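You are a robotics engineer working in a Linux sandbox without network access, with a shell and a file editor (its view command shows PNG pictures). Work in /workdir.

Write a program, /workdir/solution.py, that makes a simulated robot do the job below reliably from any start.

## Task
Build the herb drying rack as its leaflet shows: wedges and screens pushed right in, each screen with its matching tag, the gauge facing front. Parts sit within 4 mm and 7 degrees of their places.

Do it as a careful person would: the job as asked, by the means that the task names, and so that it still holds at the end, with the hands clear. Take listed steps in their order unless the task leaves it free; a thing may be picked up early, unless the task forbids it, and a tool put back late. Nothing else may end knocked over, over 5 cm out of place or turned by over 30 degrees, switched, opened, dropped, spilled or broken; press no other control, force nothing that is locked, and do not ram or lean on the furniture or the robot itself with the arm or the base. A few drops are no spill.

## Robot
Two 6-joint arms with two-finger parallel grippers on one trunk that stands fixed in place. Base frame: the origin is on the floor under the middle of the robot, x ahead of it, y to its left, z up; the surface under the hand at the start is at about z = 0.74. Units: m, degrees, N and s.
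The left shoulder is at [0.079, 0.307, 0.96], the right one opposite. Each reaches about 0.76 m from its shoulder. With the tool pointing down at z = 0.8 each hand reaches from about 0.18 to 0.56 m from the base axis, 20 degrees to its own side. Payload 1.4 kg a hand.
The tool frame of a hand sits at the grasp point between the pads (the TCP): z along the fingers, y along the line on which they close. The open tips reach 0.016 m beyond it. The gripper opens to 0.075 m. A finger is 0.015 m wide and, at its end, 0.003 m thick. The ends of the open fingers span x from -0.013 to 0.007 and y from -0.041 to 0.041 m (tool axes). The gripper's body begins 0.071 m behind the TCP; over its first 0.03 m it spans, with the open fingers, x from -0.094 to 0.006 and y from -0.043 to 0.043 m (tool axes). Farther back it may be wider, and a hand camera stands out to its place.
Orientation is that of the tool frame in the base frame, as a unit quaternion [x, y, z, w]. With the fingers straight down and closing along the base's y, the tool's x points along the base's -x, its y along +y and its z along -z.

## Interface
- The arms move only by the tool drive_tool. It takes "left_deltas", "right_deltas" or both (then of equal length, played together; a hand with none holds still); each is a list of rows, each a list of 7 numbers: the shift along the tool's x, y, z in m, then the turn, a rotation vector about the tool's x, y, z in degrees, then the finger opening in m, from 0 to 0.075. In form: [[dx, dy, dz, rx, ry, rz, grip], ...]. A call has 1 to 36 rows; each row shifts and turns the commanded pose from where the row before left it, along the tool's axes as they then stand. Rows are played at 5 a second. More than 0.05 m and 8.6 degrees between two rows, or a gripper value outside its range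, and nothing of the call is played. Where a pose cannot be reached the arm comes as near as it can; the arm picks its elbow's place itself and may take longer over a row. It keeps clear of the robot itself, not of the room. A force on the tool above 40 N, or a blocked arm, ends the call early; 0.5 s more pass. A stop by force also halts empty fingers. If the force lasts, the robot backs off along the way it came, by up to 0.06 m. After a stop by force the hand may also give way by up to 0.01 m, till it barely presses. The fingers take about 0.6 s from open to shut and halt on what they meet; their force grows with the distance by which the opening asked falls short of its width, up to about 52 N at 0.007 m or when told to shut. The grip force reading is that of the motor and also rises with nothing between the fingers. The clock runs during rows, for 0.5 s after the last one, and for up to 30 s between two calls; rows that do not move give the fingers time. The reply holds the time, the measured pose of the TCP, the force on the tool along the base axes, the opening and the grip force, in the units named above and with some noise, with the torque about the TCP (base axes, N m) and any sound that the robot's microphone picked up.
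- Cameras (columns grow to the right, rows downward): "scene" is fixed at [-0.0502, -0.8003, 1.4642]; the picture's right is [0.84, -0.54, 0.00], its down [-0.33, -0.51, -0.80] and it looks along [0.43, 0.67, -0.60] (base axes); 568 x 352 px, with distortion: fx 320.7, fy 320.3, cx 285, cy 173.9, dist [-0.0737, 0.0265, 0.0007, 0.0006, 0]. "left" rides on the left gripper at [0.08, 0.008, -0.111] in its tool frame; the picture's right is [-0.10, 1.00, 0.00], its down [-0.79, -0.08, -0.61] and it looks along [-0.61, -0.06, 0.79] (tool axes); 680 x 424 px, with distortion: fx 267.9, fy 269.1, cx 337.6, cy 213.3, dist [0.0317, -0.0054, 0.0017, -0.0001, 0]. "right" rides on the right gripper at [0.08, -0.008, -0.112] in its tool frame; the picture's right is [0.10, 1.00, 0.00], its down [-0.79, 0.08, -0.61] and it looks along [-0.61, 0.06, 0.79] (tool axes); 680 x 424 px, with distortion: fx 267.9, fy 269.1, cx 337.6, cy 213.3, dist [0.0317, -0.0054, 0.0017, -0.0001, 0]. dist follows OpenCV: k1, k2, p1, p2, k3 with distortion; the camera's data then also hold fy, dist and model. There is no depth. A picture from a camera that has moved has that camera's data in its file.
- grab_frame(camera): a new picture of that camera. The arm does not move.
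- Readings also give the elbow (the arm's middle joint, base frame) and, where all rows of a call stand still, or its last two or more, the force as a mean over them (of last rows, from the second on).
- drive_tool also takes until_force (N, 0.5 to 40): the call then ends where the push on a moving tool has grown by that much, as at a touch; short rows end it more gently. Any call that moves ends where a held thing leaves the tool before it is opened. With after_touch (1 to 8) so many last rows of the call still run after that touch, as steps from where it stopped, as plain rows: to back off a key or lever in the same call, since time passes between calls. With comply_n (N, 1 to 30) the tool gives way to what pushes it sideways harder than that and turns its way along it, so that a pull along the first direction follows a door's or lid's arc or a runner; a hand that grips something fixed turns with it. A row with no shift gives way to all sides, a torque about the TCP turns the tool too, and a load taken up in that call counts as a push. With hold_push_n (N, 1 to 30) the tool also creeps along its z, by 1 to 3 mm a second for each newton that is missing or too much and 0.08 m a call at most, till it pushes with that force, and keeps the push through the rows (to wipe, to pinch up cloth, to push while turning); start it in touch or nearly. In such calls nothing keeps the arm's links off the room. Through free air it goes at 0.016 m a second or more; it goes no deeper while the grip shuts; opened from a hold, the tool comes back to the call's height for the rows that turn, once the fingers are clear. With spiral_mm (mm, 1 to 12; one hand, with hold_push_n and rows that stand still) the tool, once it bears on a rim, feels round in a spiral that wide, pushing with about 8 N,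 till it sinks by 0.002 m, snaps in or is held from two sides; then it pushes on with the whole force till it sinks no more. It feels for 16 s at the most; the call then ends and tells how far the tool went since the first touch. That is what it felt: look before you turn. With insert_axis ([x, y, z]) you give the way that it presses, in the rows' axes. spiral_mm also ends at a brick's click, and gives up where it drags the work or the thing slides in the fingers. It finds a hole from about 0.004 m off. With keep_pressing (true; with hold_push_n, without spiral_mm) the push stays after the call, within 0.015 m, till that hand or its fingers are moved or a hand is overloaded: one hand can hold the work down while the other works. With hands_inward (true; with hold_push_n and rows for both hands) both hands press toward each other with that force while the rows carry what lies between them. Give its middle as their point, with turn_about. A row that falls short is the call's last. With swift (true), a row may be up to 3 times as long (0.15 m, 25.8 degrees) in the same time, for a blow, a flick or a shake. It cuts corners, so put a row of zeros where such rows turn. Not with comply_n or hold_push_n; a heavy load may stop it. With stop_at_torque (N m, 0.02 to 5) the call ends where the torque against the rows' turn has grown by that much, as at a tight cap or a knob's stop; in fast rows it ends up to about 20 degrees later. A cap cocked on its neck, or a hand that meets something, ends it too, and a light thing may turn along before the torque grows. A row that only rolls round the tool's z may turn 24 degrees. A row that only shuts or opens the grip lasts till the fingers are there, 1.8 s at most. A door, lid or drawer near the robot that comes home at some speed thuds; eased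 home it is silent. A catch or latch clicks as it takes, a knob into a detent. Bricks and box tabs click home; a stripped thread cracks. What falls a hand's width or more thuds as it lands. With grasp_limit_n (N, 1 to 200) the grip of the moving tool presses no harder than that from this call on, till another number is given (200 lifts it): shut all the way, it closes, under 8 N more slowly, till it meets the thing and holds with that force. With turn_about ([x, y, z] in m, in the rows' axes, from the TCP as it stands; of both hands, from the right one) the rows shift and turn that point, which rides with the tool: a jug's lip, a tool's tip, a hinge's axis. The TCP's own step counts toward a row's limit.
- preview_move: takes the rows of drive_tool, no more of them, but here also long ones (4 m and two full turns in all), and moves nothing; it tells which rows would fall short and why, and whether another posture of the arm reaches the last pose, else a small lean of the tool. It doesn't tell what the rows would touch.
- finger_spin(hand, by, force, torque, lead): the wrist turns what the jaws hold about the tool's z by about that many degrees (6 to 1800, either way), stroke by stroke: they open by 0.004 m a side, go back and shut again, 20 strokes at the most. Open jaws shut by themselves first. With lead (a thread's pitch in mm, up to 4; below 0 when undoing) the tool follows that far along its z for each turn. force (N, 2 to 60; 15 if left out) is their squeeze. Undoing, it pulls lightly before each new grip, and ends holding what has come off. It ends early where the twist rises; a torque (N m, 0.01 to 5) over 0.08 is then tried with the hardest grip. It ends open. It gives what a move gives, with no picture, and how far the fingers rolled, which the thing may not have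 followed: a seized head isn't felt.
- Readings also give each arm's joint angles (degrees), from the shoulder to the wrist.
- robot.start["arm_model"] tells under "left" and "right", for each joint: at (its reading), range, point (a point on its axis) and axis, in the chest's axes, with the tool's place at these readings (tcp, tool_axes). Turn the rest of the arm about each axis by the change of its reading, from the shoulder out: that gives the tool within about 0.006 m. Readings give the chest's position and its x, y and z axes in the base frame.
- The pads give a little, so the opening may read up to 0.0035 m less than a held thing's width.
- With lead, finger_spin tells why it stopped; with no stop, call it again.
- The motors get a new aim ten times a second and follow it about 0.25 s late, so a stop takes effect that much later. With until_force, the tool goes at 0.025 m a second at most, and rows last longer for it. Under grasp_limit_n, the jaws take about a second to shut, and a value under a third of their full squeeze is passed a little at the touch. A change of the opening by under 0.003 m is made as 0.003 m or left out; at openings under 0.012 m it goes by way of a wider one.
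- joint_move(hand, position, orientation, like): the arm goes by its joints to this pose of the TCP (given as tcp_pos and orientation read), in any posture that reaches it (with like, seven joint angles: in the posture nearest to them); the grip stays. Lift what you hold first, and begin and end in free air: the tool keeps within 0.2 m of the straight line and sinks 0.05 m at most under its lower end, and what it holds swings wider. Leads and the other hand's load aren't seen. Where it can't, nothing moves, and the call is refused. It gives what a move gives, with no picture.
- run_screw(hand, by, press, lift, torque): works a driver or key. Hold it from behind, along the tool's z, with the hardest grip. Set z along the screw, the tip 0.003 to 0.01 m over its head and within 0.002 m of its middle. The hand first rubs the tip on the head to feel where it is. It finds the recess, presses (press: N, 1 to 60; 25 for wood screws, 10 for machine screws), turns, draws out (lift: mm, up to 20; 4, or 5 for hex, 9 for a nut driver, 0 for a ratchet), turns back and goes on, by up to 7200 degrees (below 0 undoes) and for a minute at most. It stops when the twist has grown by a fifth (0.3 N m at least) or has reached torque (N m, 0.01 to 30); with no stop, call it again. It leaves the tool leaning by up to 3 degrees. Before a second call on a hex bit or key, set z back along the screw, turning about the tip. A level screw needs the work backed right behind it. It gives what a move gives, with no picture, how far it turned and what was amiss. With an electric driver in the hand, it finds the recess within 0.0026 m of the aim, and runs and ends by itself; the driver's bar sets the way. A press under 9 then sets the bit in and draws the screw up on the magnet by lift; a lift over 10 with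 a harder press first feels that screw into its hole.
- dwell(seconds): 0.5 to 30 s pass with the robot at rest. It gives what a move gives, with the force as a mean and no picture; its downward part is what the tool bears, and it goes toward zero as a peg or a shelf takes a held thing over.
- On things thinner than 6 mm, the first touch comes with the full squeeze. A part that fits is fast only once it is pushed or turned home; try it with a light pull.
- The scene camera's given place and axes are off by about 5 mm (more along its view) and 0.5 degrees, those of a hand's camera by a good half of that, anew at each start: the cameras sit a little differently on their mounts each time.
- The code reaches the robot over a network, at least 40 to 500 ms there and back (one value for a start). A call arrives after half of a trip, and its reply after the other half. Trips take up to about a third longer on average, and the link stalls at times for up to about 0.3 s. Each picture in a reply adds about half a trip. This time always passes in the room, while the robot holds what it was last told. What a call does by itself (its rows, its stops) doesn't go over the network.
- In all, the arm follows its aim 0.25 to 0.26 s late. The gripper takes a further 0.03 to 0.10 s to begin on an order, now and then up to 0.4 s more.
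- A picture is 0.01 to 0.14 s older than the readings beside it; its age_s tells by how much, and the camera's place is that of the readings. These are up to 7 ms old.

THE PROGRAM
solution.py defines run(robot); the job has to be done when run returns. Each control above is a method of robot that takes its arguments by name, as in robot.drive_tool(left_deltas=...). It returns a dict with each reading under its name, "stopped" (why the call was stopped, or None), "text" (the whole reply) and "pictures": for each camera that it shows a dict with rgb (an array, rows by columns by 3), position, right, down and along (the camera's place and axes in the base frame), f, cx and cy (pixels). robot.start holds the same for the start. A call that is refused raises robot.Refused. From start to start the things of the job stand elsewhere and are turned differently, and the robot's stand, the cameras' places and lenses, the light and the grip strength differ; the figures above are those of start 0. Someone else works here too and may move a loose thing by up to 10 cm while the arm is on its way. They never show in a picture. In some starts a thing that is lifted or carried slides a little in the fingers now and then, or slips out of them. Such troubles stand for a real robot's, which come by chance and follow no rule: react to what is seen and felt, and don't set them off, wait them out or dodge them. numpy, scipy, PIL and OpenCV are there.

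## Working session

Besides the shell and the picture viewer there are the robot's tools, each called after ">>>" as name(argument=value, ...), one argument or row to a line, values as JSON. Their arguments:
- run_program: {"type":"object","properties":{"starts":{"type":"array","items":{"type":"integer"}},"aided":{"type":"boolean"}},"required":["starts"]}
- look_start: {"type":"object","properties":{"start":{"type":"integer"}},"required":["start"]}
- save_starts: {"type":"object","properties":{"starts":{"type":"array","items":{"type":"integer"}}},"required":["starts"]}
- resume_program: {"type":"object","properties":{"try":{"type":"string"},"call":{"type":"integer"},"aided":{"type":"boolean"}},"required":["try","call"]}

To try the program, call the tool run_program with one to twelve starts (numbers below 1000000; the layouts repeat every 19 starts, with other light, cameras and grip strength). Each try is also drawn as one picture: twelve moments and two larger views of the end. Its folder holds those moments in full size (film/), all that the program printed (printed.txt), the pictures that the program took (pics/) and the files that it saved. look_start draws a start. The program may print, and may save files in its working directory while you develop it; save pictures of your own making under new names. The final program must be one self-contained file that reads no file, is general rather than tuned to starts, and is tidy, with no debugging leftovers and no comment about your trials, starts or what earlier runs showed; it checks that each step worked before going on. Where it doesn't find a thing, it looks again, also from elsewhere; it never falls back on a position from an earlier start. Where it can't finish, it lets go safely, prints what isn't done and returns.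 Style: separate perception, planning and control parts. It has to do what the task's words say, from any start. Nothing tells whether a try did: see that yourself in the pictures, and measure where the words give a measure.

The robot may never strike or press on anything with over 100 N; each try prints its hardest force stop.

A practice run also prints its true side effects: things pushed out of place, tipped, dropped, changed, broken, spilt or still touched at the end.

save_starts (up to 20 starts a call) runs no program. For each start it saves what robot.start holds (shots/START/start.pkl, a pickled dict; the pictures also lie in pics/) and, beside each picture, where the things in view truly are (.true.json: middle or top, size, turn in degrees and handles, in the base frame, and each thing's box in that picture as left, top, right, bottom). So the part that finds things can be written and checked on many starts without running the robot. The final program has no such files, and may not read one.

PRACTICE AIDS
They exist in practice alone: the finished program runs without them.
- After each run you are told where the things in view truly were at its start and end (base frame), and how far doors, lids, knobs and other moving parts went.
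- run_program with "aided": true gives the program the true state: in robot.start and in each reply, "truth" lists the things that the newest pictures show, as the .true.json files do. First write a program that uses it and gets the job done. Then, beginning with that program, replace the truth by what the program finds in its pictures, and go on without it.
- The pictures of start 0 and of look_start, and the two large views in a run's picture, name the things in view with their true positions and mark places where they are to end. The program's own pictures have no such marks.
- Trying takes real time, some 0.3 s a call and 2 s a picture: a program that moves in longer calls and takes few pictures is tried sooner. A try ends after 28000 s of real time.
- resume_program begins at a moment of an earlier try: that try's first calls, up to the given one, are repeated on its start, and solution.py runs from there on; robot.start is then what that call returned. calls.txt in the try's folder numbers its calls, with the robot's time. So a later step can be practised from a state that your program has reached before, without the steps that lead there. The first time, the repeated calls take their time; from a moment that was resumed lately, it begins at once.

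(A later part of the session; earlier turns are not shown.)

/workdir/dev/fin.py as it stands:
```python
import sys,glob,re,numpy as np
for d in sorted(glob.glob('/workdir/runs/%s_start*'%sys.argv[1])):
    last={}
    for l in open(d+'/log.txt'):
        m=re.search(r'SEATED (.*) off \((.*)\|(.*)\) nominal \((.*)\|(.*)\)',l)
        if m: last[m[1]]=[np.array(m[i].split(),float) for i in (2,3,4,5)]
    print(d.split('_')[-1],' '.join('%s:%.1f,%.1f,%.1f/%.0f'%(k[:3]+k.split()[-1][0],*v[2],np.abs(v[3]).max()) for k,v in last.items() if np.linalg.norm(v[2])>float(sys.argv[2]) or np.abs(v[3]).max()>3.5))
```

```bash
cd /workdir; cat db; grep -n "STEPS" dev/hooks.py dev/inject.py | cut -c1-200; ./db - "STEPS=5"; tail -5 solution.py | cut -c1-200
```

```text
#!/bin/bash
# dev build: db [checkpoint] [extra settings]
cd /workdir; ck=None; [ -n "$1" ] && [ "$1" != - ] && ck="'$(ls /workdir/runs/$1)'"
python3 build.py dev/hooks.py dev/traces.py dev/run_steps.py "CK=$ck;STEPS=14;${2:-pass}" && tail -1 solution.py && (cd /tmp && python3 -c "import runpy;runpy.run_path('/workdir/solution.py');print('imports')")
CK=None;STEPS=14;STEPS=5
imports
    except Exception: _log(_tb.format_exc()[-1500:]); print("CRASH")
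    import resource; _report(world); _log('MEM',resource.getrusage(resource.RUSAGE_SELF).ru_maxrss//1024); _profile()


CK=None;STEPS=14;STEPS=5
```

>>> run_program(
  starts=[300,308,53,42,72,61,91,80,110,137,148,156],
  aided=true,
)

```text
start 300: the program ran to its end; ended at 673 s after 301 calls; force stops 0; side effects: none; picture: runs/058_start300/film.png
truly, at the start (base frame, m): side frame middle [0.494, 0.367, 0.872], turned -90.0 degrees; side frame middle [0.493, 0.315, 0.872], turned 90.0 degrees; top bar middle [0.357, -0.456, 0.76], turned -82.0 degrees; wedge key middle [0.198, -0.336, 0.747], turned 74.0 degrees; wedge key middle [0.264, -0.427, 0.764], turned 171.0 degrees; humidity gauge middle [0.48, -0.419, 0.788], turned -90.0 degrees; nettle screen middle [0.323, -0.228, 0.76], turned -90.0 degrees; nettle tag middle [0.288, 0.311, 0.771], turned -90.0 degrees; calendula screen middle [0.485, 0.181, 0.76], turned -90.0 degrees; calendula tag middle [0.289, 0.373, 0.771], turned -90.0 degrees; lavender screen middle [0.325, 0.182, 0.76], turned -90.0 degrees; lavender tag middle [0.358, 0.311, 0.771], turned -90.0 degrees; chamomile screen middle [0.483, -0.229, 0.76], turned -90.0 degrees; chamomile tag middle [0.359, 0.373, 0.771], turned -90.0 degrees; teal work board middle [0.402, -0.023, 0.757], turned -90.0 degrees; rack base middle [0.477, -0.024, 0.765], turned -90.0 degrees
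truly, at the end (base frame, m): side frame middle [0.477, 0.046, 0.876], turned -91.0 degrees; side frame middle [0.476, -0.094, 0.876], turned 90.0 degrees; top bar middle [0.476, -0.024, 0.964], turned 90.0 degrees; wedge key middle [0.477, 0.049, 0.985], turned -91.0 degrees; wedge key middle [0.476, -0.097, 0.985], turned 90.0 degrees; humidity gauge middle [0.48, -0.419, 0.788], turned -90.0 degrees; nettle screen middle [0.323, -0.228, 0.76], turned -90.0 degrees; calendula screen middle [0.485, 0.181, 0.76], turned -90.0 degrees; lavender screen middle [0.325, 0.182, 0.76], turned -90.0 degrees; chamomile screen middle [0.483, -0.229, 0.76], turned -90.0 degrees; chamomile tag middle [0.359, 0.373, 0.771], turned -90.0 degrees; rack base middle [0.477, -0.024, 0.765], turned -90.0 degrees; teal work board middle [0.402, -0.023, 0.757], turned -90.0 degrees; herb drying rack leaflet middle [0.749, -0.107, 0.873], turned -98.0 degrees

start 308: the program ran to its end; ended at 866 s after 365 calls; force stops 0; side effects: none; picture: runs/058_start308/film.png
truly, at the start (base frame, m): side frame middle [0.575, 0.399, 0.872], turned -92.0 degrees; side frame middle [0.573, 0.347, 0.872], turned 88.0 degrees; top bar middle [0.359, -0.396, 0.76], turned -172.0 degrees; wedge key middle [0.338, -0.034, 0.764], turned 64.0 degrees; wedge key middle [0.578, -0.452, 0.747], turned 8.0 degrees; humidity gauge middle [0.542, -0.3, 0.783], turned -14.0 degrees; nettle screen middle [0.386, -0.19, 0.76], turned -92.0 degrees; nettle tag middle [0.368, 0.35, 0.771], turned -92.0 degrees; calendula screen middle [0.561, 0.214, 0.76], turned -92.0 degrees; calendula tag middle [0.37, 0.412, 0.771], turned -92.0 degrees; lavender screen middle [0.384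, 0.212, 0.76], turned -119.0 degrees; lavender tag middle [0.438, 0.347, 0.771], turned -92.0 degrees; chamomile screen middle [0.546, -0.196, 0.76], turned -92.0 degrees; chamomile tag middle [0.44, 0.409, 0.771], turned -92.0 degrees; plantain salve tin middle [0.373, -0.616, 0.749], turned -92.0 degrees; wrapped soap middle [0.532, -0.651, 0.749], turned -8.0 degrees
truly, at the end (base frame, m): side frame middle [0.548, 0.079, 0.876], turned -92.0 degrees; side frame middle [0.544, -0.061, 0.876], turned 88.0 degrees; top bar middle [0.545, 0.01, 0.964], turned -92.0 degrees; wedge key middle [0.543, -0.062, 0.985], turned 88.0 degrees; wedge key middle [0.548, 0.082, 0.985], turned -92.0 degrees; humidity gauge middle [0.542, -0.3, 0.783], turned -14.0 degrees; nettle screen middle [0.386, -0.19, 0.76], turned -92.0 degrees; lavender screen middle [0.384, 0.212, 0.76], turned -119.0 degrees; chamomile screen middle [0.546, -0.196, 0.76], turned -92.0 degrees; rack base middle [0.546, 0.009, 0.765], turned -92.0 degrees; teal work board middle [0.471, 0.012, 0.757], turned -92.0 degrees; herb drying rack leaflet middle [0.814, -0.089, 0.873], turned -83.0 degrees

start 53: the program ran to its end; ended at 707 s after 314 calls; force stops 0; side effects: none; picture: runs/058_start53/film.png
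truly, at the start (base frame, m): side frame middle [0.494, 0.367, 0.872], turned -90.0 degrees; side frame middle [0.493, 0.315, 0.872], turned 90.0 degrees; top bar middle [0.357, -0.456, 0.76], turned -83.0 degrees; wedge key middle [0.198, -0.336, 0.747], turned 74.0 degrees; wedge key middle [0.264, -0.427, 0.764], turned 171.0 degrees; humidity gauge middle [0.48, -0.419, 0.788], turned -90.0 degrees; nettle screen middle [0.323, -0.228, 0.76], turned -90.0 degrees; nettle tag middle [0.288, 0.311, 0.771], turned -90.0 degrees; calendula screen middle [0.485, 0.181, 0.76], turned -90.0 degrees; calendula tag middle [0.289, 0.373, 0.771], turned -90.0 degrees; lavender screen middle [0.325, 0.182, 0.76], turned -90.0 degrees; lavender tag middle [0.358, 0.311, 0.771], turned -90.0 degrees; chamomile screen middle [0.483, -0.229, 0.76], turned -90.0 degrees; chamomile tag middle [0.359, 0.373, 0.771], turned -90.0 degrees; teal work board middle [0.402, -0.024, 0.757], turned -90.0 degrees; rack base middle [0.477, -0.024, 0.765], turned -90.0 degrees
truly, at the end (base frame, m): side frame middle [0.477, 0.046, 0.876], turned -90.0 degrees; side frame middle [0.476, -0.094, 0.876], turned 90.0 degrees; top bar middle [0.476, -0.024, 0.964], turned 90.0 degrees; wedge key middle [0.477, 0.048, 0.985], turned -90.0 degrees; wedge key middle [0.476, -0.096, 0.985], turned 90.0 degrees; humidity gauge middle [0.48, -0.419, 0.788], turned -90.0 degrees; nettle screen middle [0.32, -0.28, 0.76], turned -92.0 degrees; calendula screen middle [0.485, 0.181, 0.76], turned -90.0 degrees; lavender screen middle [0.325, 0.182, 0.76], turned -90.0 degrees; lavender tag middle [0.358, 0.311, 0.771], turned -90.0 degrees; chamomile screen middle [0.483, -0.229, 0.76], turned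 -90.0 degrees; chamomile tag middle [0.359, 0.373, 0.771], turned -90.0 degrees; rack base middle [0.477, -0.024, 0.765], turned -90.0 degrees; teal work board middle [0.402, -0.024, 0.757], turned -90.0 degrees; plantain salve tin middle [0.324, -0.654, 0.749], turned -90.0 degrees; wrapped soap middle [0.484, -0.684, 0.749], turned -6.0 degrees

start 42: the program ran to its end; ended at 685 s after 346 calls; force stops 0; side effects: none; picture: runs/058_start42/film.png
truly, at the start (base frame, m): side frame middle [0.575, 0.399, 0.872], turned -92.0 degrees; side frame middle [0.573, 0.347, 0.872], turned 88.0 degrees; top bar middle [0.359, -0.396, 0.76], turned -172.0 degrees; wedge key middle [0.338, -0.034, 0.764], turned 64.0 degrees; wedge key middle [0.578, -0.452, 0.747], turned 8.0 degrees; humidity gauge middle [0.542, -0.3, 0.783], turned -14.0 degrees; nettle screen middle [0.386, -0.19, 0.76], turned -92.0 degrees; nettle tag middle [0.368, 0.35, 0.771], turned -92.0 degrees; calendula screen middle [0.561, 0.214, 0.76], turned -92.0 degrees; calendula tag middle [0.37, 0.412, 0.771], turned -92.0 degrees; lavender screen middle [0.384, 0.212, 0.76], turned -119.0 degrees; lavender tag middle [0.438, 0.347, 0.771], turned -92.0 degrees; chamomile screen middle [0.546, -0.196, 0.76], turned -92.0 degrees; chamomile tag middle [0.44, 0.409, 0.771], turned -92.0 degrees; plantain salve tin middle [0.373, -0.616, 0.749], turned -92.0 degrees; wrapped soap middle [0.532, -0.651, 0.749], turned -8.0 degrees
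truly, at the end (base frame, m): side frame middle [0.548, 0.079, 0.876], turned -92.0 degrees; side frame middle [0.543, -0.061, 0.876], turned 88.0 degrees; top bar middle [0.546, 0.01, 0.964], turned -92.0 degrees; wedge key middle [0.548, 0.082, 0.985], turned -92.0 degrees; humidity gauge middle [0.542, -0.3, 0.783], turned -14.0 degrees; nettle screen middle [0.386, -0.19, 0.76], turned -92.0 degrees; nettle tag middle [0.368, 0.35, 0.771], turned -92.0 degrees; calendula screen middle [0.561, 0.214, 0.76], turned -92.0 degrees; calendula tag middle [0.37, 0.412, 0.771], turned -92.0 degrees; lavender screen middle [0.384, 0.212, 0.76], turned -119.0 degrees; lavender tag middle [0.438, 0.347, 0.771], turned -92.0 degrees; chamomile screen middle [0.546, -0.196, 0.76], turned -92.0 degrees; chamomile tag middle [0.44, 0.409, 0.771], turned -92.0 degrees; rack base middle [0.546, 0.009, 0.765], turned -92.0 degrees; teal work board middle [0.471, 0.012, 0.757], turned -92.0 degrees; herb drying rack leaflet middle [0.814, -0.089, 0.873], turned -83.0 degrees

start 72: the program ran to its end; ended at 746 s after 334 calls; force stops 0; side effects: none; picture: runs/058_start72/film.png
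truly, at the start (base frame, m): side frame middle [0.494, 0.367, 0.872], turned -90.0 degrees; side frame middle [0.493, 0.315, 0.872], turned 90.0 degrees; top bar middle [0.357, -0.456, 0.76], turned -82.0 degrees; wedge key middle [0.198, -0.336, 0.747], turned 74.0 degrees; wedge key middle [0.264, -0.427, 0.764], turned 171.0 degrees; humidity gauge middle [0.48, -0.419, 0.788], turned -90.0 degrees; nettle screen middle [0.323, -0.228, 0.76], turned -90.0 degrees; nettle tag middle [0.288, 0.311, 0.771], turned -90.0 degrees; calendula screen middle [0.485, 0.181, 0.76], turned -90.0 degrees; calendula tag middle [0.289, 0.373, 0.771], turned -90.0 degrees; lavender screen middle [0.325, 0.182, 0.76], turned -90.0 degrees; lavender tag middle [0.358, 0.311, 0.771], turned -90.0 degrees; chamomile screen middle [0.483, -0.229, 0.76], turned -90.0 degrees; chamomile tag middle [0.359, 0.373, 0.771], turned -90.0 degrees; teal work board middle [0.402, -0.023, 0.757], turned -90.0 degrees; plantain salve tin middle [0.324, -0.654, 0.749], turned -90.0 degrees
truly, at the end (base frame, m): side frame middle [0.478, 0.046, 0.876], turned -91.0 degrees; side frame middle [0.477, -0.094, 0.876], turned 90.0 degrees; top bar middle [0.477, -0.023, 0.964], turned 89.0 degrees; wedge key middle [0.479, 0.049, 0.985], turned -91.0 degrees; wedge key middle [0.477, -0.095, 0.984], turned 89.0 degrees; humidity gauge middle [0.48, -0.419, 0.788], turned -90.0 degrees; nettle screen middle [0.323, -0.228, 0.76], turned -90.0 degrees; calendula screen middle [0.485, 0.181, 0.76], turned -90.0 degrees; lavender screen middle [0.325, 0.182, 0.76], turned -90.0 degrees; chamomile screen middle [0.483, -0.229, 0.76], turned -90.0 degrees; rack base middle [0.477, -0.024, 0.765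], turned -90.0 degrees; teal work board middle [0.402, -0.023, 0.757], turned -90.0 degrees; plantain salve tin middle [0.324, -0.654, 0.749], turned -90.0 degrees; wrapped soap middle [0.484, -0.684, 0.749], turned -6.0 degrees; herb drying rack leaflet middle [0.749, -0.107, 0.873], turned -98.0 degrees

start 61: the program ran to its end; ended at 849 s after 413 calls; force stops 0; side effects: none; picture: runs/058_start61/film.png
truly, at the start (base frame, m): side frame middle [0.575, 0.399, 0.872], turned -92.0 degrees; side frame middle [0.573, 0.347, 0.872], turned 88.0 degrees; top bar middle [0.359, -0.396, 0.76], turned -172.0 degrees; wedge key middle [0.338, -0.034, 0.764], turned 64.0 degrees; wedge key middle [0.578, -0.452, 0.747], turned 8.0 degrees; humidity gauge middle [0.542, -0.3, 0.783], turned -14.0 degrees; nettle screen middle [0.386, -0.19, 0.76], turned -92.0 degrees; nettle tag middle [0.368, 0.35, 0.771], turned -92.0 degrees; calendula screen middle [0.561, 0.214, 0.76], turned -92.0 degrees; calendula tag middle [0.37, 0.412, 0.771], turned -92.0 degrees; lavender screen middle [0.384, 0.212, 0.76], turned -119.0 degrees; lavender tag middle [0.438, 0.347, 0.771], turned -92.0 degrees; chamomile screen middle [0.546, -0.196, 0.76], turned -92.0 degrees; chamomile tag middle [0.44, 0.409, 0.771], turned -92.0 degrees; plantain salve tin middle [0.373, -0.616, 0.749], turned -92.0 degrees; teal work board middle [0.471, 0.012, 0.757], turned -92.0 degrees
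truly, at the end (base frame, m): side frame middle [0.549, 0.079, 0.876], turned -92.0 degrees; side frame middle [0.544, -0.061, 0.876], turned 88.0 degrees; top bar middle [0.546, 0.009, 0.964], turned -92.0 degrees; wedge key middle [0.544, -0.061, 0.985], turned 91.0 degrees; wedge key middle [0.549, 0.081, 0.985], turned -92.0 degrees; humidity gauge middle [0.542, -0.3, 0.783], turned -14.0 degrees; nettle screen middle [0.386, -0.19, 0.76], turned -92.0 degrees; calendula screen middle [0.561, 0.214, 0.76], turned -92.0 degrees; lavender screen middle [0.384, 0.212, 0.76], turned -119.0 degrees; chamomile screen middle [0.546, -0.196, 0.76], turned -92.0 degrees; rack base middle [0.546, 0.009, 0.765], turned -92.0 degrees; teal work board middle [0.471, 0.012, 0.757], turned -92.0 degrees; herb drying rack leaflet middle [0.814, -0.089, 0.873], turned -83.0 degrees
Setback: the left arm was stopped: stopped in row 13 (left hand): the held thing left the tool; the commanded pose is now the measured one
Setback: the left arm has not arrived
Setback: the left arm has not arrived
Setback: the left arm has not arrived

start 91: the program ran to its end; ended at 620 s after 312 calls; force stops 0; side effects: none; picture: runs/058_start91/film.png
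truly, at the start (base frame, m): side frame middle [0.494, 0.367, 0.872], turned -90.0 degrees; side frame middle [0.493, 0.315, 0.872], turned 90.0 degrees; top bar middle [0.357, -0.456, 0.76], turned -82.0 degrees; wedge key middle [0.198, -0.336, 0.747], turned 74.0 degrees; wedge key middle [0.264, -0.427, 0.764], turned 171.0 degrees; humidity gauge middle [0.48, -0.419, 0.788], turned -90.0 degrees; nettle screen middle [0.323, -0.228, 0.76], turned -90.0 degrees; nettle tag middle [0.288, 0.311, 0.771], turned -90.0 degrees; calendula screen middle [0.485, 0.181, 0.76], turned -90.0 degrees; calendula tag middle [0.289, 0.373, 0.771], turned -90.0 degrees; lavender screen middle [0.325, 0.182, 0.76], turned -90.0 degrees; lavender tag middle [0.358, 0.311, 0.771], turned -90.0 degrees; chamomile screen middle [0.483, -0.229, 0.76], turned -90.0 degrees; chamomile tag middle [0.359, 0.373, 0.771], turned -90.0 degrees; teal work board middle [0.402, -0.023, 0.757], turned -90.0 degrees; plantain salve tin middle [0.324, -0.654, 0.749], turned -90.0 degrees
truly, at the end (base frame, m): side frame middle [0.478, 0.046, 0.876], turned -90.0 degrees; side frame middle [0.477, -0.094, 0.876], turned 90.0 degrees; top bar middle [0.478, -0.023, 0.964], turned 90.0 degrees; wedge key middle [0.478, 0.049, 0.985], turned -91.0 degrees; wedge key middle [0.477, -0.096, 0.985], turned 90.0 degrees; humidity gauge middle [0.48, -0.419, 0.788], turned -90.0 degrees; nettle screen middle [0.323, -0.228, 0.76], turned -90.0 degrees; calendula screen middle [0.485, 0.181, 0.76], turned -90.0 degrees; lavender screen middle [0.325, 0.182, 0.76], turned -90.0 degrees; chamomile screen middle [0.483, -0.229, 0.76], turned -90.0 degrees; rack base middle [0.477, -0.024, 0.765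], turned -90.0 degrees; teal work board middle [0.402, -0.023, 0.757], turned -90.0 degrees; herb drying rack leaflet middle [0.749, -0.107, 0.873], turned -98.0 degrees; plantain salve tin middle [0.324, -0.654, 0.749], turned -90.0 degrees; wrapped soap middle [0.484, -0.684, 0.749], turned -6.0 degrees

start 80: the program ran to its end; ended at 849 s after 439 calls; force stops 0; side effects: none; picture: runs/058_start80/film.png
truly, at the start (base frame, m): side frame middle [0.575, 0.399, 0.872], turned -92.0 degrees; side frame middle [0.573, 0.347, 0.872], turned 88.0 degrees; top bar middle [0.359, -0.396, 0.76], turned -172.0 degrees; wedge key middle [0.338, -0.034, 0.764], turned 64.0 degrees; wedge key middle [0.578, -0.452, 0.747], turned 8.0 degrees; humidity gauge middle [0.542, -0.3, 0.783], turned -14.0 degrees; nettle screen middle [0.386, -0.19, 0.76], turned -92.0 degrees; nettle tag middle [0.368, 0.35, 0.771], turned -92.0 degrees; calendula screen middle [0.561, 0.214, 0.76], turned -92.0 degrees; calendula tag middle [0.37, 0.412, 0.771], turned -92.0 degrees; lavender screen middle [0.384, 0.212, 0.76], turned -119.0 degrees; lavender tag middle [0.438, 0.347, 0.771], turned -92.0 degrees; chamomile screen middle [0.546, -0.196, 0.76], turned -92.0 degrees; chamomile tag middle [0.44, 0.409, 0.771], turned -92.0 degrees; plantain salve tin middle [0.373, -0.616, 0.749], turned -92.0 degrees; wrapped soap middle [0.532, -0.651, 0.749], turned -8.0 degrees
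truly, at the end (base frame, m): side frame middle [0.548, 0.079, 0.876], turned -92.0 degrees; side frame middle [0.544, -0.061, 0.876], turned 88.0 degrees; top bar middle [0.545, 0.01, 0.964], turned -92.0 degrees; wedge key middle [0.543, -0.063, 0.985], turned 88.0 degrees; wedge key middle [0.548, 0.081, 0.985], turned -92.0 degrees; humidity gauge middle [0.542, -0.3, 0.783], turned -14.0 degrees; nettle screen middle [0.386, -0.19, 0.76], turned -92.0 degrees; calendula screen middle [0.561, 0.214, 0.76], turned -92.0 degrees; lavender screen middle [0.384, 0.212, 0.76], turned -119.0 degrees; chamomile screen middle [0.546, -0.196, 0.76], turned -92.0 degrees; rack base middle [0.546, 0.009, 0.765], turned -92.0 degrees; teal work board middle [0.471, 0.012, 0.757], turned -92.0 degrees; herb drying rack leaflet middle [0.814, -0.089, 0.873], turned -83.0 degrees; plantain salve tin middle [0.373, -0.616, 0.749], turned -92.0 degrees

start 110: the program ran to its end; ended at 693 s after 332 calls; force stops 0; side effects: none; picture: runs/058_start110/film.png
truly, at the start (base frame, m): side frame middle [0.494, 0.367, 0.872], turned -90.0 degrees; side frame middle [0.493, 0.315, 0.872], turned 90.0 degrees; top bar middle [0.357, -0.456, 0.76], turned -83.0 degrees; wedge key middle [0.198, -0.336, 0.747], turned 74.0 degrees; wedge key middle [0.264, -0.427, 0.764], turned 171.0 degrees; humidity gauge middle [0.48, -0.419, 0.788], turned -90.0 degrees; nettle screen middle [0.323, -0.228, 0.76], turned -90.0 degrees; nettle tag middle [0.288, 0.311, 0.771], turned -90.0 degrees; calendula screen middle [0.485, 0.181, 0.76], turned -90.0 degrees; calendula tag middle [0.289, 0.373, 0.771], turned -90.0 degrees; lavender screen middle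 [0.325, 0.182, 0.76], turned -90.0 degrees; lavender tag middle [0.358, 0.311, 0.771], turned -90.0 degrees; chamomile screen middle [0.483, -0.229, 0.76], turned -90.0 degrees; chamomile tag middle [0.359, 0.373, 0.771], turned -90.0 degrees; teal work board middle [0.402, -0.024, 0.757], turned -90.0 degrees; rack base middle [0.477, -0.024, 0.765], turned -90.0 degrees
truly, at the end (base frame, m): side frame middle [0.477, 0.046, 0.876], turned -90.0 degrees; side frame middle [0.477, -0.094, 0.876], turned 89.0 degrees; top bar middle [0.477, -0.023, 0.964], turned 90.0 degrees; wedge key middle [0.477, 0.049, 0.985], turned -90.0 degrees; wedge key middle [0.477, -0.096, 0.985], turned 90.0 degrees; humidity gauge middle [0.48, -0.419, 0.788], turned -90.0 degrees; nettle screen middle [0.323, -0.228, 0.76], turned -90.0 degrees; nettle tag middle [0.288, 0.311, 0.771], turned -90.0 degrees; calendula screen middle [0.485, 0.181, 0.76], turned -90.0 degrees; calendula tag middle [0.289, 0.373, 0.771], turned -90.0 degrees; lavender screen middle [0.325, 0.182, 0.76], turned -90.0 degrees; lavender tag middle [0.358, 0.311, 0.771], turned -90.0 degrees; chamomile screen middle [0.483, -0.229, 0.76], turned -90.0 degrees; chamomile tag middle [0.359, 0.373, 0.771], turned -90.0 degrees; rack base middle [0.477, -0.024, 0.765], turned -90.0 degrees; teal work board middle [0.402, -0.024, 0.757], turned -90.0 degrees
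Setback: the wedge isn't where it was

start 137: the program ran to its end; ended at 840 s after 365 calls; force stops 0; side effects: none; picture: runs/058_start137/film.png
truly, at the start (base frame, m): side frame middle [0.575, 0.399, 0.872], turned -92.0 degrees; side frame middle [0.573, 0.347, 0.872], turned 88.0 degrees; top bar middle [0.359, -0.396, 0.76], turned -172.0 degrees; wedge key middle [0.338, -0.034, 0.764], turned 64.0 degrees; wedge key middle [0.578, -0.452, 0.747], turned 8.0 degrees; humidity gauge middle [0.542, -0.3, 0.783], turned -14.0 degrees; nettle screen middle [0.386, -0.19, 0.76], turned -92.0 degrees; nettle tag middle [0.368, 0.35, 0.771], turned -92.0 degrees; calendula screen middle [0.561, 0.214, 0.76], turned -92.0 degrees; calendula tag middle [0.37, 0.412, 0.771], turned -92.0 degrees; lavender screen middle [0.384, 0.212, 0.76], turned -119.0 degrees; lavender tag middle [0.438, 0.347, 0.771], turned -92.0 degrees; chamomile screen middle [0.546, -0.196, 0.76], turned -92.0 degrees; chamomile tag middle [0.44, 0.409, 0.771], turned -92.0 degrees; plantain salve tin middle [0.373, -0.616, 0.749], turned -92.0 degrees; teal work board middle [0.471, 0.012, 0.757], turned -92.0 degrees
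truly, at the end (base frame, m): side frame middle [0.548, 0.079, 0.876], turned -92.0 degrees; side frame middle [0.543, -0.061, 0.876], turned 88.0 degrees; top bar middle [0.545, 0.01, 0.964], turned -92.0 degrees; wedge key middle [0.543, -0.062, 0.985], turned 89.0 degrees; wedge key middle [0.548, 0.081, 0.985], turned -93.0 degrees; humidity gauge middle [0.542, -0.3, 0.783], turned -14.0 degrees; nettle screen middle [0.386, -0.19, 0.76], turned -92.0 degrees; nettle tag middle [0.368, 0.35, 0.771], turned -92.0 degrees; calendula screen middle [0.561, 0.214, 0.76], turned -92.0 degrees; calendula tag middle [0.37, 0.412, 0.771], turned -92.0 degrees; lavender screen middle [0.384, 0.212, 0.76], turned -119.0 degrees; lavender tag middle [0.438, 0.347, 0.771], turned -92.0 degrees; chamomile screen middle [0.546, -0.196, 0.76], turned -92.0 degrees; chamomile tag middle [0.44, 0.409, 0.771], turned -92.0 degrees; plantain salve tin middle [0.373, -0.616, 0.749], turned -92.0 degrees; rack base middle [0.546, 0.009, 0.765], turned -92.0 degrees

start 148: the program ran to its end; ended at 683 s after 303 calls; force stops 0; side effects: none; picture: runs/058_start148/film.png
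truly, at the start (base frame, m): side frame middle [0.494, 0.367, 0.872], turned -90.0 degrees; side frame middle [0.493, 0.315, 0.872], turned 90.0 degrees; top bar middle [0.357, -0.456, 0.76], turned -83.0 degrees; wedge key middle [0.198, -0.336, 0.747], turned 74.0 degrees; wedge key middle [0.264, -0.427, 0.764], turned 171.0 degrees; humidity gauge middle [0.48, -0.419, 0.788], turned -90.0 degrees; nettle screen middle [0.323, -0.228, 0.76], turned -90.0 degrees; nettle tag middle [0.288, 0.311, 0.771], turned -90.0 degrees; calendula screen middle [0.485, 0.181, 0.76], turned -90.0 degrees; calendula tag middle [0.289, 0.373, 0.771], turned -90.0 degrees; lavender screen middle [0.325, 0.182, 0.76], turned -90.0 degrees; lavender tag middle [0.358, 0.311, 0.771], turned -90.0 degrees; chamomile screen middle [0.483, -0.229, 0.76], turned -90.0 degrees; chamomile tag middle [0.359, 0.373, 0.771], turned -90.0 degrees; teal work board middle [0.402, -0.024, 0.757], turned -90.0 degrees; rack base middle [0.477, -0.024, 0.765], turned -90.0 degrees
truly, at the end (base frame, m): side frame middle [0.478, 0.046, 0.876], turned -91.0 degrees; side frame middle [0.477, -0.094, 0.876], turned 89.0 degrees; top bar middle [0.478, -0.023, 0.964], turned 89.0 degrees; wedge key middle [0.478, 0.049, 0.985], turned -91.0 degrees; wedge key middle [0.477, -0.095, 0.984], turned 90.0 degrees; humidity gauge middle [0.48, -0.419, 0.788], turned -90.0 degrees; nettle screen middle [0.323, -0.228, 0.76], turned -90.0 degrees; nettle tag middle [0.288, 0.311, 0.771], turned -90.0 degrees; calendula screen middle [0.485, 0.181, 0.76], turned -90.0 degrees; calendula tag middle [0.289, 0.373, 0.771], turned -90.0 degrees; lavender screen middle [0.325, 0.182, 0.76], turned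 -90.0 degrees; lavender tag middle [0.358, 0.311, 0.771], turned -90.0 degrees; chamomile screen middle [0.483, -0.229, 0.76], turned -90.0 degrees; chamomile tag middle [0.359, 0.373, 0.771], turned -90.0 degrees; rack base middle [0.477, -0.024, 0.765], turned -90.0 degrees; teal work board middle [0.402, -0.024, 0.757], turned -90.0 degrees

start 156: the program ran to its end; ended at 786 s after 383 calls; force stops 0; side effects: none; picture: runs/058_start156/film.png
truly, at the start (base frame, m): side frame middle [0.575, 0.399, 0.872], turned -92.0 degrees; side frame middle [0.573, 0.347, 0.872], turned 88.0 degrees; top bar middle [0.359, -0.396, 0.76], turned -172.0 degrees; wedge key middle [0.338, -0.034, 0.764], turned 64.0 degrees; wedge key middle [0.578, -0.452, 0.747], turned 8.0 degrees; humidity gauge middle [0.542, -0.3, 0.783], turned -14.0 degrees; nettle screen middle [0.386, -0.19, 0.76], turned -92.0 degrees; nettle tag middle [0.368, 0.35, 0.771], turned -92.0 degrees; calendula screen middle [0.561, 0.214, 0.76], turned -92.0 degrees; calendula tag middle [0.37, 0.412, 0.771], turned -92.0 degrees; lavender screen middle [0.384, 0.212, 0.76], turned -119.0 degrees; lavender tag middle [0.438, 0.347, 0.771], turned -92.0 degrees; chamomile screen middle [0.546, -0.196, 0.76], turned -92.0 degrees; chamomile tag middle [0.44, 0.409, 0.771], turned -92.0 degrees; plantain salve tin middle [0.373, -0.616, 0.749], turned -92.0 degrees; teal work board middle [0.471, 0.012, 0.757], turned -92.0 degrees
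truly, at the end (base frame, m): side frame middle [0.548, 0.079, 0.876], turned -92.0 degrees; side frame middle [0.543, -0.061, 0.876], turned 88.0 degrees; top bar middle [0.546, 0.009, 0.964], turned -92.0 degrees; wedge key middle [0.544, -0.062, 0.984], turned 88.0 degrees; wedge key middle [0.548, 0.081, 0.985], turned -92.0 degrees; humidity gauge middle [0.542, -0.3, 0.783], turned -14.0 degrees; nettle screen middle [0.386, -0.19, 0.76], turned -92.0 degrees; calendula screen middle [0.561, 0.214, 0.76], turned -92.0 degrees; lavender screen middle [0.384, 0.212, 0.76], turned -119.0 degrees; chamomile screen middle [0.546, -0.196, 0.76], turned -92.0 degrees; rack base middle [0.546, 0.009, 0.765], turned -92.0 degrees; teal work board middle [0.471, 0.012, 0.757], turned -92.0 degrees; plantain salve tin middle [0.373, -0.616, 0.749], turned -92.0 degrees; wrapped soap middle [0.532, -0.651, 0.749], turned -8.0 degrees; herb drying rack leaflet middle [0.814, -0.089, 0.873], turned -83.0 degrees
```

```bash
cd /workdir; ./lb 058_start61 | cut -c1-170 | sed -n 8,70p; echo; python3 dev/fin.py 058 1.9; grep -h "TEXT" runs/058_*/log.txt | cut -c12-150 | sed 's/^ *//' | sort | uniq -c | sort -rn | head
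```

```text
c57 search side frame
c60 DRIFT left [ 1.3 -10.3 1.9] aim [ 2.7 47. -42.4 73.9 1.8 24.2] is [ 1.9 46.4 -41.9 73.4 0.6 23.5] (528.8 345.5 937.6|158.1 9.8 173.6)
c62 !!  left arm has not arrived
c66 search side frame
c72 pic 26 left UNMATCHED 0.24 
c73 !!  left arm has not arrived
c77 search side frame
c78 DRIFT left [-1.9 -8.1 10.3] aim [ 4.7 29. 4.7 28.7 -15.8 -18.2] is [ 3.8 27.5 4.9 29.3 -16.1 -18. ] (518.1 278.7 881.2|-156.5 21.4 -156.4)
c83 !!  left arm has not arrived
c87 search side frame
c93 plan side frame l8 c0.16 (79 337 195|0 -75 -0) > (64 -72 199|-0 -75 0)
c93 plan side frame l8 c2.07 (80 393 199|-0 -50 -0) > (-87 106 396|-115 -49 43)
c125 SEATED right frame off (0.3 -0.0 0.4|-0.1 0.1 -0.1)
c125 ==== STEP left frame
c125 plan side frame l8 c0.14 (80 393 199|-0 -50 -0) > (65 72 203|0 -50 -0)
c140 path right 3s ok
c160 SEATED left frame off (0.6 0.3 0.4|0.2 -0.3 0.2)
c160 ==== STEP top bar
c160 plan top bar r48 c2.55 (-100 -411 22|10 -15 0) > (-152 -53 142|70 -15 -0)
c203 SEATED top bar off (-0.3 0.2 0.2|0.0 0.0 -0.0)
c203 ==== STEP right wedge
c203 plan wedge l13 c0.76 (-132 -37 24|-24 -50 0) > (68 -42 244|-0 -50 -0) short 19
c203 plan wedge r13 c3.01 (136 -463 9|98 19 0) > (-122 -374 21|111 20 -0)
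c231 ERR wedge [ 0.9 -0.5 -0.4] tilt 0/3
c238 SEATED right wedge off (-22.0 0.2 1.7|1.5 -2.1 -0.0)
c238 plan squeeze wedge r48 c1.29 (63 -55 244|-0 -39 0) > (63 -65 243|-0 -40 -0)
c278 SEATED right wedge off (-2.7 0.4 0.3|3.6 1.0 1.2)
c278 ==== STEP left wedge
c278 plan wedge r13 c4.85 (136 -463 9|98 19 0) > (-38 -408 21|81 20 -0)
c301 plan wedge r13 c2.74 (-38 -412 17|-100 40 -3) > (-116 -92 21|60 -50 -0)
c320 ERR wedge [-0.2 0.8 -3.1] tilt 88/90
c323 ERR wedge [ 2.3 2.9 -0.7] tilt 0/3
c330 ERR wedge [ 2.5 2.4 -0.3] tilt 0/0
c330 plan wedge l13 c0.80 (-106 -77 25|-120 -34 -0) > (67 42 246|0 -35 -0) short 19
c365 SEATED left wedge off (-20.6 0.4 0.3|-0.4 1.2 1.3)
c365 plan squeeze wedge l48 c1.00 (63 56 244|-0 -40 -0) > (65 66 243|-0 -40 -0)
c413 SEATED left wedge off (-1.5 0.0 -0.0|-1.3 0.6 -1.6)
c413 {'plan_path': (79, 12), 'picture': (86, 4), 'fuse': (85, 42), 'find_board': (1, 1), 'ranked_views': (52, 22), 'scan': (5, 13), 'lying_places': (2

start110 rigw:-2.8,0.7,0.4/2
start137 rigw:-1.8,0.7,0.6/2
start148 
start156 
start300 rigw:-1.6,0.3,1.2/2 lefw:-1.3,-0.2,1.0/4
start308 rigw:-1.9,0.9,0.7/2
start42 rigw:-2.2,-0.4,0.7/3
start53 rigw:-2.9,0.3,0.8/3
start61 rigw:-2.7,0.4,0.6/4 lefw:-1.9,1.1,0.8/2
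start72 lefw:-3.1,0.5,1.4/2
start80 
start91 lefw:-3.5,-0.9,0.9/3
      1 TEXT stopped in row 13 (left hand): the held thing left the tool; the commanded pose is now the measured one
```

```bash
cd /workdir; ./lb 058_start53 | cut -c1-150 | tail -32; grep -n "nets" runs/058_start53/log.txt | head -5 | cut -c1-150; grep "SEATED.*wedge" runs/058_start42/log.txt | tail -2 | cut -c1-160
```

```text
c42 ==== STEP right frame
c42 plan side frame l8 c0.15 (81 338 198|0 -59 -1) > (65 -72 201|-0 -60 0)
c42 plan side frame l8 c2.08 (42 392 184|-0 -25 0) > (53 -10 229|-144 -41 86)
c74 stir err [-1. 0.8 0.2] rem 0.4/18 side [-0.6 0.4 -0.3 -0.6 -0.1 0. ]
c81 SEATED right frame off (-0.0 0.0 0.5|-0.2 -0.2 -0.8)
c81 ==== STEP left frame
c81 plan side frame l8 c0.14 (80 392 199|-0 -50 0) > (66 69 204|-0 -49 0)
c95 ERR side [-3.8 0.2 -1.3] tilt 2/0
c99 ERR side [-3.7 -1.3 -1. ] tilt 2/1
c113 SEATED left frame off (-0.5 0.7 -0.7|-0.2 -0.3 0.2)
c113 ==== STEP top bar
c113 plan top bar r48 c0.32 (-40 -454 10|-83 -43 1) > (75 20 217|89 -49 -0)
c146 SEATED top bar off (-0.2 -0.7 0.0|0.2 0.1 -0.0)
c146 ==== STEP right wedge
c146 plan wedge None
c146 plan wedge r14 c1.16 (-148 -402 27|-7 25 0) > (74 -42 247|-90 25 0) short 19
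c173 SEATED right wedge off (-20.4 0.8 0.0|0.1 0.5 0.9)
c173 plan squeeze wedge r48 c0.85 (68 -56 246|-0 -25 0) > (68 -66 245|0 -25 0)
c216 SEATED right wedge off (-1.9 0.3 0.4|1.6 3.0 -0.1)
c216 ==== STEP left wedge
c216 plan wedge r13 c2.74 (-203 -301 9|-15 14 0) > (-117 -7 21|99 15 0)
c236 plan wedge l13 c1.10 (-118 -9 18|-80 0 0) > (63 41 237|-96 -89 96) short 19
c265 SEATED left wedge off (-20.5 -0.4 -1.1|0.5 -2.6 0.5)
c265 plan squeeze wedge l48 c1.19 (64 64 244|2 -39 -3) > (63 64 244|-0 -40 0)
c314 SEATED left wedge off (-1.1 -0.3 0.3|1.0 1.9 0.6)
234:   80 c219   pic 53 right OK 0.52 wedw 0.64/0.5/296 nets -0.01/-0.8/1284
239:   81 c225   pic 54 right OK 0.52 wedw 0.65/-0.0/156 nets 0.04/-0.7/1170
  101 c306  SEATED left wedge off (-19.8 0.3 1.0|1.7 -1.0 2.1) nominal (-20.3 0.6 0.8|1.6 -1.2 2.1)
  103 c346  SEATED left wedge off (-1.4 0.1 -0.1|0.2 1.7 -0.4) nominal (-1.6 0.5 -0.1|-0.0 1.6 -0.4)
```

```bash
cd /workdir; W=170 ./lg 058_start61 42 94 | head -90
```

```text
c43 pic 21 left OK 0.80 sidf 0.81/0.6/1091
c44 settle err [-1.2 -0.4 0.8] f [-1.2, 0, 0.1] 
c47 settle err [-0. 1.7 0.5] f [-4.6, -1.0, -0.2] 
c48 width 7.6 force 54
c49 STOPPED stopped in row 13 (left hand): the held thing left the tool; the commanded pose is now the measured one
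c49 TEXT stopped in row 13 (left hand): the held thing left the tool; the commanded pose is now the measured one
c49 settle FAILED err [0. 0. 0.] f [1.8, 0.4, 0.2] 
c50 !! Setback the left arm was stopped: stopped in row 13 (left hand): the held thing left the tool; the commanded pose is now the measured one
c50 recover 
c57 locate side frame [right frame]
c57 search side frame
c57 scan 0.1300
c59 pic 22 left OK 0.61 
c60 DRIFT left [1.3 -10.3 1.9] aim [2.7 47. -42.4 73.9 1.8 24.2] is [1.9 46.4 -41.9 73.4 0.6 23.5] (528.8 345.5 937.6|158.1 9.8 173.6)
c61 pic 23 left OK 0.71 
c61 find side frame 0.1300
c61 examine side frame (138.0 371.5 31.1|34.9 6.2 88.8)
c62 !! Setback the left arm has not arrived
c62 recover 
c66 locate side frame [right frame]
c66 search side frame
c66 scan 0.1300
c68 pic 24 left OK 0.63 
c70 pic 25 left OK 0.81 
c70 find side frame 0.1300
c70 examine side frame (133.6 438.0 49.2|114.4 -86.7 -1.7)
c72 pic 26 left UNMATCHED 0.24 
c72 examine side frame (179.3 288.0 50.7|-71.9 85.7 -161.7)
c73 !! Setback the left arm has not arrived
c73 recover 
c77 locate side frame [right frame]
c77 search side frame
c77 scan 0.1300
c78 DRIFT left [-1.9 -8.1 10.3] aim [4.7 29. 4.7 28.7 -15.8 -18.2] is [3.8 27.5 4.9 29.3 -16.1 -18. ] (518.1 278.7 881.2|-156.5 21.4 -156.4)
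c79 pic 27 left OK 0.74 
c81 pic 28 left OK 0.85 
c81 find side frame 0.1300
c81 examine side frame (205.1 504.7 1.9|17.8 4.4 92.0)
c83 !! Setback the left arm has not arrived
c83 recover 
c87 locate side frame [right frame]
c87 search side frame
c87 scan 0.1300
c89 pic 29 left OK 0.67 
c91 pic 30 left OK 0.37 sidf 0.09/0.7/2852
c91 find side frame 0.1300
c91 examine side frame (90.0 337.0 22.0|0 0 0)
c93 pic 31 left OK 0.68 
c93 plan side frame l8 c0.16 (79.6 337.2 195.0|0.1 -75.0 -0.1) > (64.2 -72.2 199.0|0 -75.0 0) short 0
c93 plan side frame l8 c2.07 (80.9 393.0 199.5|0 -50.1 -0.1) > (-87.6 106.8 396.1|-115.5 -49.1 43.5) short 0
c93 take side frame
```

```bash
cd /workdir; ls runs/058_start61 | tr '\n' ' ' | cut -c1-900; echo; awk '$2=="c61"||$2=="c62"||$2=="c63"||$2=="c72"||$2=="c73"||$2=="c82"||$2=="c83"' runs/058_start61/log.txt | cut -c1-220; sed -n 58,90p runs/058_start61/calls.txt | tr '\n' '|'; sed -n 80,110p dev/hooks.py | cut -c1-260
```

```text
bad_026.pkl calls.txt ck_00_c40.pkl ck_01_c125.pkl ck_02_c160.pkl ck_03_c203.pkl ck_04_c278.pkl ck_drift_c60.pkl ck_drift_c78.pkl ck_path65_c140.pkl ck_stop_c413.pkl film film.png log.txt o_001.jpg o_002.jpg o_003.jpg o_004.jpg o_005.jpg o_006.jpg o_007.jpg o_008.jpg o_009.jpg o_010.jpg o_011.jpg o_012.jpg o_013.jpg o_014.jpg o_015.jpg o_016.jpg o_017.jpg o_018.jpg o_019.jpg o_020.jpg o_021.jpg o_021_stuck.jpg o_022.jpg o_023.jpg o_024.jpg o_025.jpg o_026.jpg o_027.jpg o_028.jpg o_029.jpg o_030.jpg o_031.jpg o_032.jpg o_033.jpg o_034.jpg o_035.jpg o_036.jpg o_037.jpg o_038.jpg o_039.jpg o_040.jpg o_041.jpg o_042.jpg o_043.jpg o_044.jpg o_045.jpg o_046.jpg o_047.jpg o_048.jpg o_049.jpg o_050.jpg o_051.jpg o_052.jpg o_053.jpg o_054.jpg o_055.jpg o_056.jpg o_057.jpg o_058.jpg o_059.jpg o_060.jpg o_061.jpg o_062.jpg o_063.jpg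 o_064.jpg o_065.jpg o_066.jpg o_067.jpg o_068.jpg o_069.jpg o_070.

   35 c61      pic 23 left OK 0.71 
   35 c61     find side frame 0.1300
   36 c61      examine side frame (138.0 371.5 31.1|34.9 6.2 88.8)
   36 c62       !! Setback the left arm has not arrived
   36 c62   recover 
   36 c63    park left
   40 c72       pic 26 left UNMATCHED 0.24 
   40 c72       -> False
   40 c72      examine side frame (179.3 288.0 50.7|-71.9 85.7 -161.7)
   41 c73       !! Setback the left arm has not arrived
   41 c73   recover 
   44 c83       !! Setback the left arm has not arrived
   44 c83   recover 
58 145.4 s drive_tool|59 145.6 s grab_frame|60 149.5 s drive_tool|61 149.6 s grab_frame|62 154.2 s drive_tool|63 155.8 s dwell|64 156.8 s joint_move|65 160.6 s drive_tool|66 162.7 s drive_tool|67 166.2 s drive_tool|68 166.3 s grab_frame|69 169.8 s drive_tool|70 169.9 s grab_frame|71 175.9 s drive_tool|72 176.0 s grab_frame|73 180.9 s drive_tool|74 182.5 s dwell|75 183.4 s joint_move|76 188.7 s drive_tool|77 190.6 s drive_tool|78 195.4 s drive_tool|79 195.5 s grab_frame|80 202.6 s drive_tool|81 202.7 s grab_frame|82 211.8 s drive_tool|83 212.6 s drive_tool|84 214.2 s dwell|85 215.2 s joint_move|86 220.8 s drive_tool|87 223.3 s drive_tool|88 228.1 s drive_tool|89 228.2 s grab_frame|90 232.6 s drive_tool|                    for k in [k for k in _D.truth if k[0]==t['name'] and k[1]<_D.calls]: del _D.truth[k]
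                    _D.truth.setdefault((t['name'],_D.calls),[]).append(t)
            m=_resource.getrusage(0).ru_maxrss//1024
            if m>getattr(_D,'mem',300)+60: _D.mem=m; _log('MEM',m)
            _D.reply=rep
            if rep.get('stopped'): _log('STOPPED',rep['stopped'])
            for l in rep['text'].split('\n') if n=='drive_tool' else ():
                if l.split(':')[0] not in _KEYS: _log('TEXT',l[:200])
            return rep
        return f
def _report(world):
    R=invert(world.robot.pose); _log('board',_ps(R))
    for b in world.bodies[1:]:
        c=max([k[1] for k in _D.truth if k[0].split()[-1]==b.name.split()[-1] and k[0].split()[0] in b.name+' humidity' or k[0]=='wedge key'==b.name+' key'],default=None)
        ts=[t for k,v in _D.truth.items() if k[1]==c and (k[0]==b.name or b.name in k[0]) for t in v]
        p=place_of(R,b.centre); t=min(ts,key=lambda t:length(p-t['centre'])) if ts else None
        _log('  %-17s'%b.name,b.known,_ps(b.pose),'' if t is None else 'truth c%d d=%s yaw %.0f (est %.0f) tilt %s'%(c,(p-t['centre'])/MM,t['yaw'],Rotation.from_matrix((R@b.pose)[:3,:3]).as_euler('ZYX',degrees=True)[0]-90,t['tilt']))
def _profile(): _log({k:(v[0],round(v[1])) for k,v in _D.prof.items()})
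def _snapshot(rig):
    w=rig.world; e=w.estimate
    return dict(values=e.values(),cov=e.covariance.copy(),calls=_D.calls,n=_D.n,parents=[e.frames.index(f.parent) if f.parent in e.frames else None for f in e.frames],
      known=[b.known for b in w.bodies],seats=[None if p.seat is None else w.seats.index(p.seat) for p in w.parts],
      arms=[(a.joints,a.heading_drift,a.opening,vars(rig.orders[a]),None) for a in w.arms],goal=getattr(_D,'goal',None),start=_D.start,grips=[None if p.grip is None else vars(p.grip) for p in w.parts])
def _checkpoint(rig,name): _pickle.dump(_snapshot(rig),open('ck_%s_c%d.pkl'%(name.replace(' ','_'),_D.calls),'wb'))
def _restore(path,robot=None):
    d=_pickle.load(open(path,'rb')); _D.ck=d
    if d['start'] is None:
        import glob; d['start']=_pickle.load(open(_os.path.dirname(path)+'/start.pkl','rb'))
    _D.start=d['start']; w=World(d['start']); e=w.estimate
    if len(d['values'])>len(e.frames):
        v=d['values']; arm=lambda i,s:np.r_[pose_twist(invert(ARM_ROOTS[s])@v[i]),v[i+1]]; keep=[i for i in range(len(v)) if i not in (1,4)]
```

```bash
cd /workdir; cat src/70_scout.py
```

```text
# ==================================================================================================
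# Task: looking round
# ==================================================================================================

# Poses for the first pictures, in the robot's frame: y of the left and of the right hand, and pitch.
LOOKOUTS = ((0.14, -0.2, 12), (0.05, -0.28, 20), (0.22, -0.1, 11), (0.1, -0.24, 28))
SCAN_HEIGHT = 110 * MM
CLOSE_HEIGHT = 80 * MM


class NoView(Setback):
    """No camera can be brought to where it would show something."""


class Scout:
    """Moves the hand cameras to find things and to measure them."""

    def __init__(self, rig):
        self.rig, self.world = rig, rig.world

    def look(self, arm, grip_unknown=False):
        picture = self.rig.picture(arm)
        self.world.fuse(picture, grip_unknown)
        return picture

    def sees(self, arm, part, least_extent=0, least_score=LIKELY_THERE):
        picture = self.look(arm)
        return picture.score_of(part) > least_score and picture.fits[part].extent > least_extent

    def still_lies(self, arm, part):
        """Whether a part is where it was; a long one that has been shifted along itself still fits fairly well."""
        picture = self.look(arm)
        if LIKELY_THERE < picture.score_of(part) < SURELY_THERE and not part.shape.small:
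            return not shows_elsewhere(self.world, part, picture)
        return picture.score_of(part) > LIKELY_THERE

    def take_view(self, spaces, foci, distances, worth, lowest=0.0, shunned=()):
        """Moves a camera to the best view that can be reached, and returns its arm."""
        for _ in range(3):
            for arm, joints in ranked_views(self.world, spaces, foci, distances, worth, lowest, shunned)[:3]:
                if self.rig.try_travel(arm, joints):
                    return arm
            distances, shunned = (distances[0], 1.3 * distances[1]), shunned[1:]
        raise NoView("there is no place to look from")

    def both_spaces(self):
        return {arm: Space(self.world, arm) for arm in self.world.arms if self.world.load_of(arm) is None}

    def find_board(self):
        """Looks at the board from high up, till both cameras agree with one place for it."""
        world, first_belief = self.world, self.world.estimate.belief()
        for *sideways, pitch in LOOKOUTS:
            world.estimate.restore(first_belief)
            goals = [solve_joints(invert(ARM_ROOTS[arm.side]) @ aimed_tool((0.3, y, 1.05), 0.0, pitch * DEG))
                     for arm, y in zip(world.arms, sideways)]
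            for arm, goal in [*zip(world.arms, goals)] * 2:
                if length(goal - arm.joints) > 3 * DEG:
                    self.rig.try_travel(arm, goal)
            pictures = [self.look(arm) for arm in world.arms]
            if all(p.matched and p.fits[world.board].edges > 0.5 and p.fits[world.base].edges > 0.4 for p in pictures):
                return pictures
        raise Setback("the work board was not found")

    def scan(self, near=None, reach=0.15):
        """Pictures that together show the work area, or the reach around a point, from above."""
        world = self.world
        grid = area_grid(20 * MM)
        points = np.column_stack([grid, Ground(world, None, 0.0 if near is None else near[2]).under(grid) + 5 * MM])
        needs = np.where(near_board(world, grid), 1.0, 0.3) if near is None else np.maximum(1 - length(grid - near[:2]) / reach, 0)
        whole, pictures = needs.sum(), []
        while len(pictures) < 2 or (len(pictures) < 9 and needs.sum() > 0.25 * whole):
            foci = points[world.rng.choice(len(points), 200, p=needs ** 2 / (needs ** 2).sum())]
            arm = self.take_view(self.both_spaces(), foci, (0.26, 0.36), covering_worth(points, needs), SCAN_HEIGHT)
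            pictures.append(self.look(arm))
            needs = needs * (1 - 0.8 * sharpness(Sight(world, arm), arm.camera.pose, points))
        return [picture for picture in pictures if picture.matched]

    def view_of(self, part, shunned=(), arms=None):
        """Moves a camera to where it can best measure a part that lies somewhere; returns its arm."""
        world = self.world
        question = point_rows(transform(part.pose, box_corners(part.shape.bounds))) @ part.jacobian(world.estimate.size)
        worth = measuring_worth(world, [part, world.board, world.base], question)
        spaces = {arm: space for arm, space in self.both_spaces().items() if arms is None or arm in arms}
        return self.take_view(spaces, part.centre, np.array([0.15, 0.2]) + part.shape.radius / 2, worth, CLOSE_HEIGHT, shunned)

    def examine(self, part, pose, pictures):
        """Looks closely where a part is supposed to lie, and takes it as known if it is seen there."""
        close = []
        while len(close) < 4:
            self.world.estimate.reset(part, None, pose, LYING_ASKEW)
            part.known = True
            try:
                arm = self.view_of(part, [picture.pose[:3, 3] for picture in close])
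            finally:
                part.known = False
            close.append(self.look(arm))
            fit = best_place(self.world, part, close, pictures, part.centre)
            pose, enough = part.pose, len(close) >= 1 + part.shape.small
            if fit.edges < HARDLY_THERE or (enough and fit.score > SURELY_THERE):
                break
        part.known = fit.edges > HARDLY_THERE and fit.score > LIKELY_THERE
        return part.known

    def find(self, part, pictures, near=None, reach=0.15):
        """Tries the likeliest places for a part that some pictures suggest."""
        part.known = False
        centres = [near] if near is None or near[2] < 50 * MM else [near, near * (1, 1, 0)]
        places = [place for centre in centres if pictures for place in lying_places(self.world, part, pictures, centre, reach)]
        places.sort(key=lambda place: -place[1])
        return any(self.examine(part, pose, pictures) for pose, _, _ in distinct_places(places, 2, 50 * MM))

    def search(self, part):
        """Looks for a part that isn't where it was thought to be, in ever wider circles; returns whether it was found."""
        circles = [(part.lost_at, reach) for reach in (0.13, 0.25) if part.lost_at is not None] + 2 * [(None, None)]
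        for arm in self.world.arms:
            self.rig.rise(arm)
        self.world.searching = True
        try:
            return any(self.find(part, self.scan(*circle), *circle) for circle in circles)
        finally:
            self.world.searching = False

    def inspect(self, part, most_views=4, shunned=()):
        """Measures how a part lies in its seat; returns whether it was seen there.  That takes the less
        evidence the more often it has been sought in vain elsewhere."""
        world, eyes, holders = self.world, list(shunned), self.world.holders_of(part.seat)
        for _ in range(most_views):
            rows = point_rows(transform(part.pose, box_corners(part.shape.bounds)))
            worth = measuring_worth(world, {part, *holders, world.base}, rows @ world.estimate.relative_jacobian(part, holders[0]))
            arm = self.take_view(self.both_spaces(), part.centre, np.array([0.14, 0.2]) + part.shape.radius / 2, worth, shunned=eyes)
            if self.sees(arm, part, least_score=LIKELY_THERE - 0.05 * part.seat.vain_searches):
                return True
            eyes.append(arm.camera.pose[:3, 3])
        return False

    def find_in_hand(self, part):
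        """Has the other hand's camera look, with an open mind, how a part sits in the fingers."""
        pictures = []
        with suppress(NoView):
            while len(pictures) < 3 and all(picture.score_of(part) < SURELY_THERE for picture in pictures):
                self.world.doubt_grip(part, not pictures)
                pictures.append(self.look(self.view_of(part, [picture.pose[:3, 3] for picture in pictures]), grip_unknown=True))

    def survey(self):
        """Finds the board and as many of the parts as show up."""
        world = self.world
        pictures = self.find_board()
        for name, poses in HOLDER_POSES.items():
            parts = [part for part in world.parts if part.name == name]
            for part, pose in zip(parts, poses) if len(parts) == len(poses) else ():
                world.estimate.reset(part, None, pose, IN_HOLDER)
                part.known = True
        pictures += self.scan()
        for _ in range(3):
            missing = [part for part in world.parts if not part.known]
            missing.sort(key=lambda part: -np.prod(np.ptp(part.shape.corners, axis=0)))
            if all([self.find(part, pictures) for part in missing]):
                break
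            pictures = self.scan()
        world.searching = False
```

```bash
cd /workdir; cat > solution.py <<'E'
def run(robot):
    show=lambda r: print({k:v for k,v in r.items() if k.startswith('left_') and k.split('_')[1] in ('tcp','force','moment','joint angles')}, r.get('stopped'))
    show(robot.start); show(robot.dwell(seconds=1.0))
    robot.grab_frame(camera='scene'); robot.grab_frame(camera='left'); robot.grab_frame(camera='right')
E
```

```text
(no output)
```

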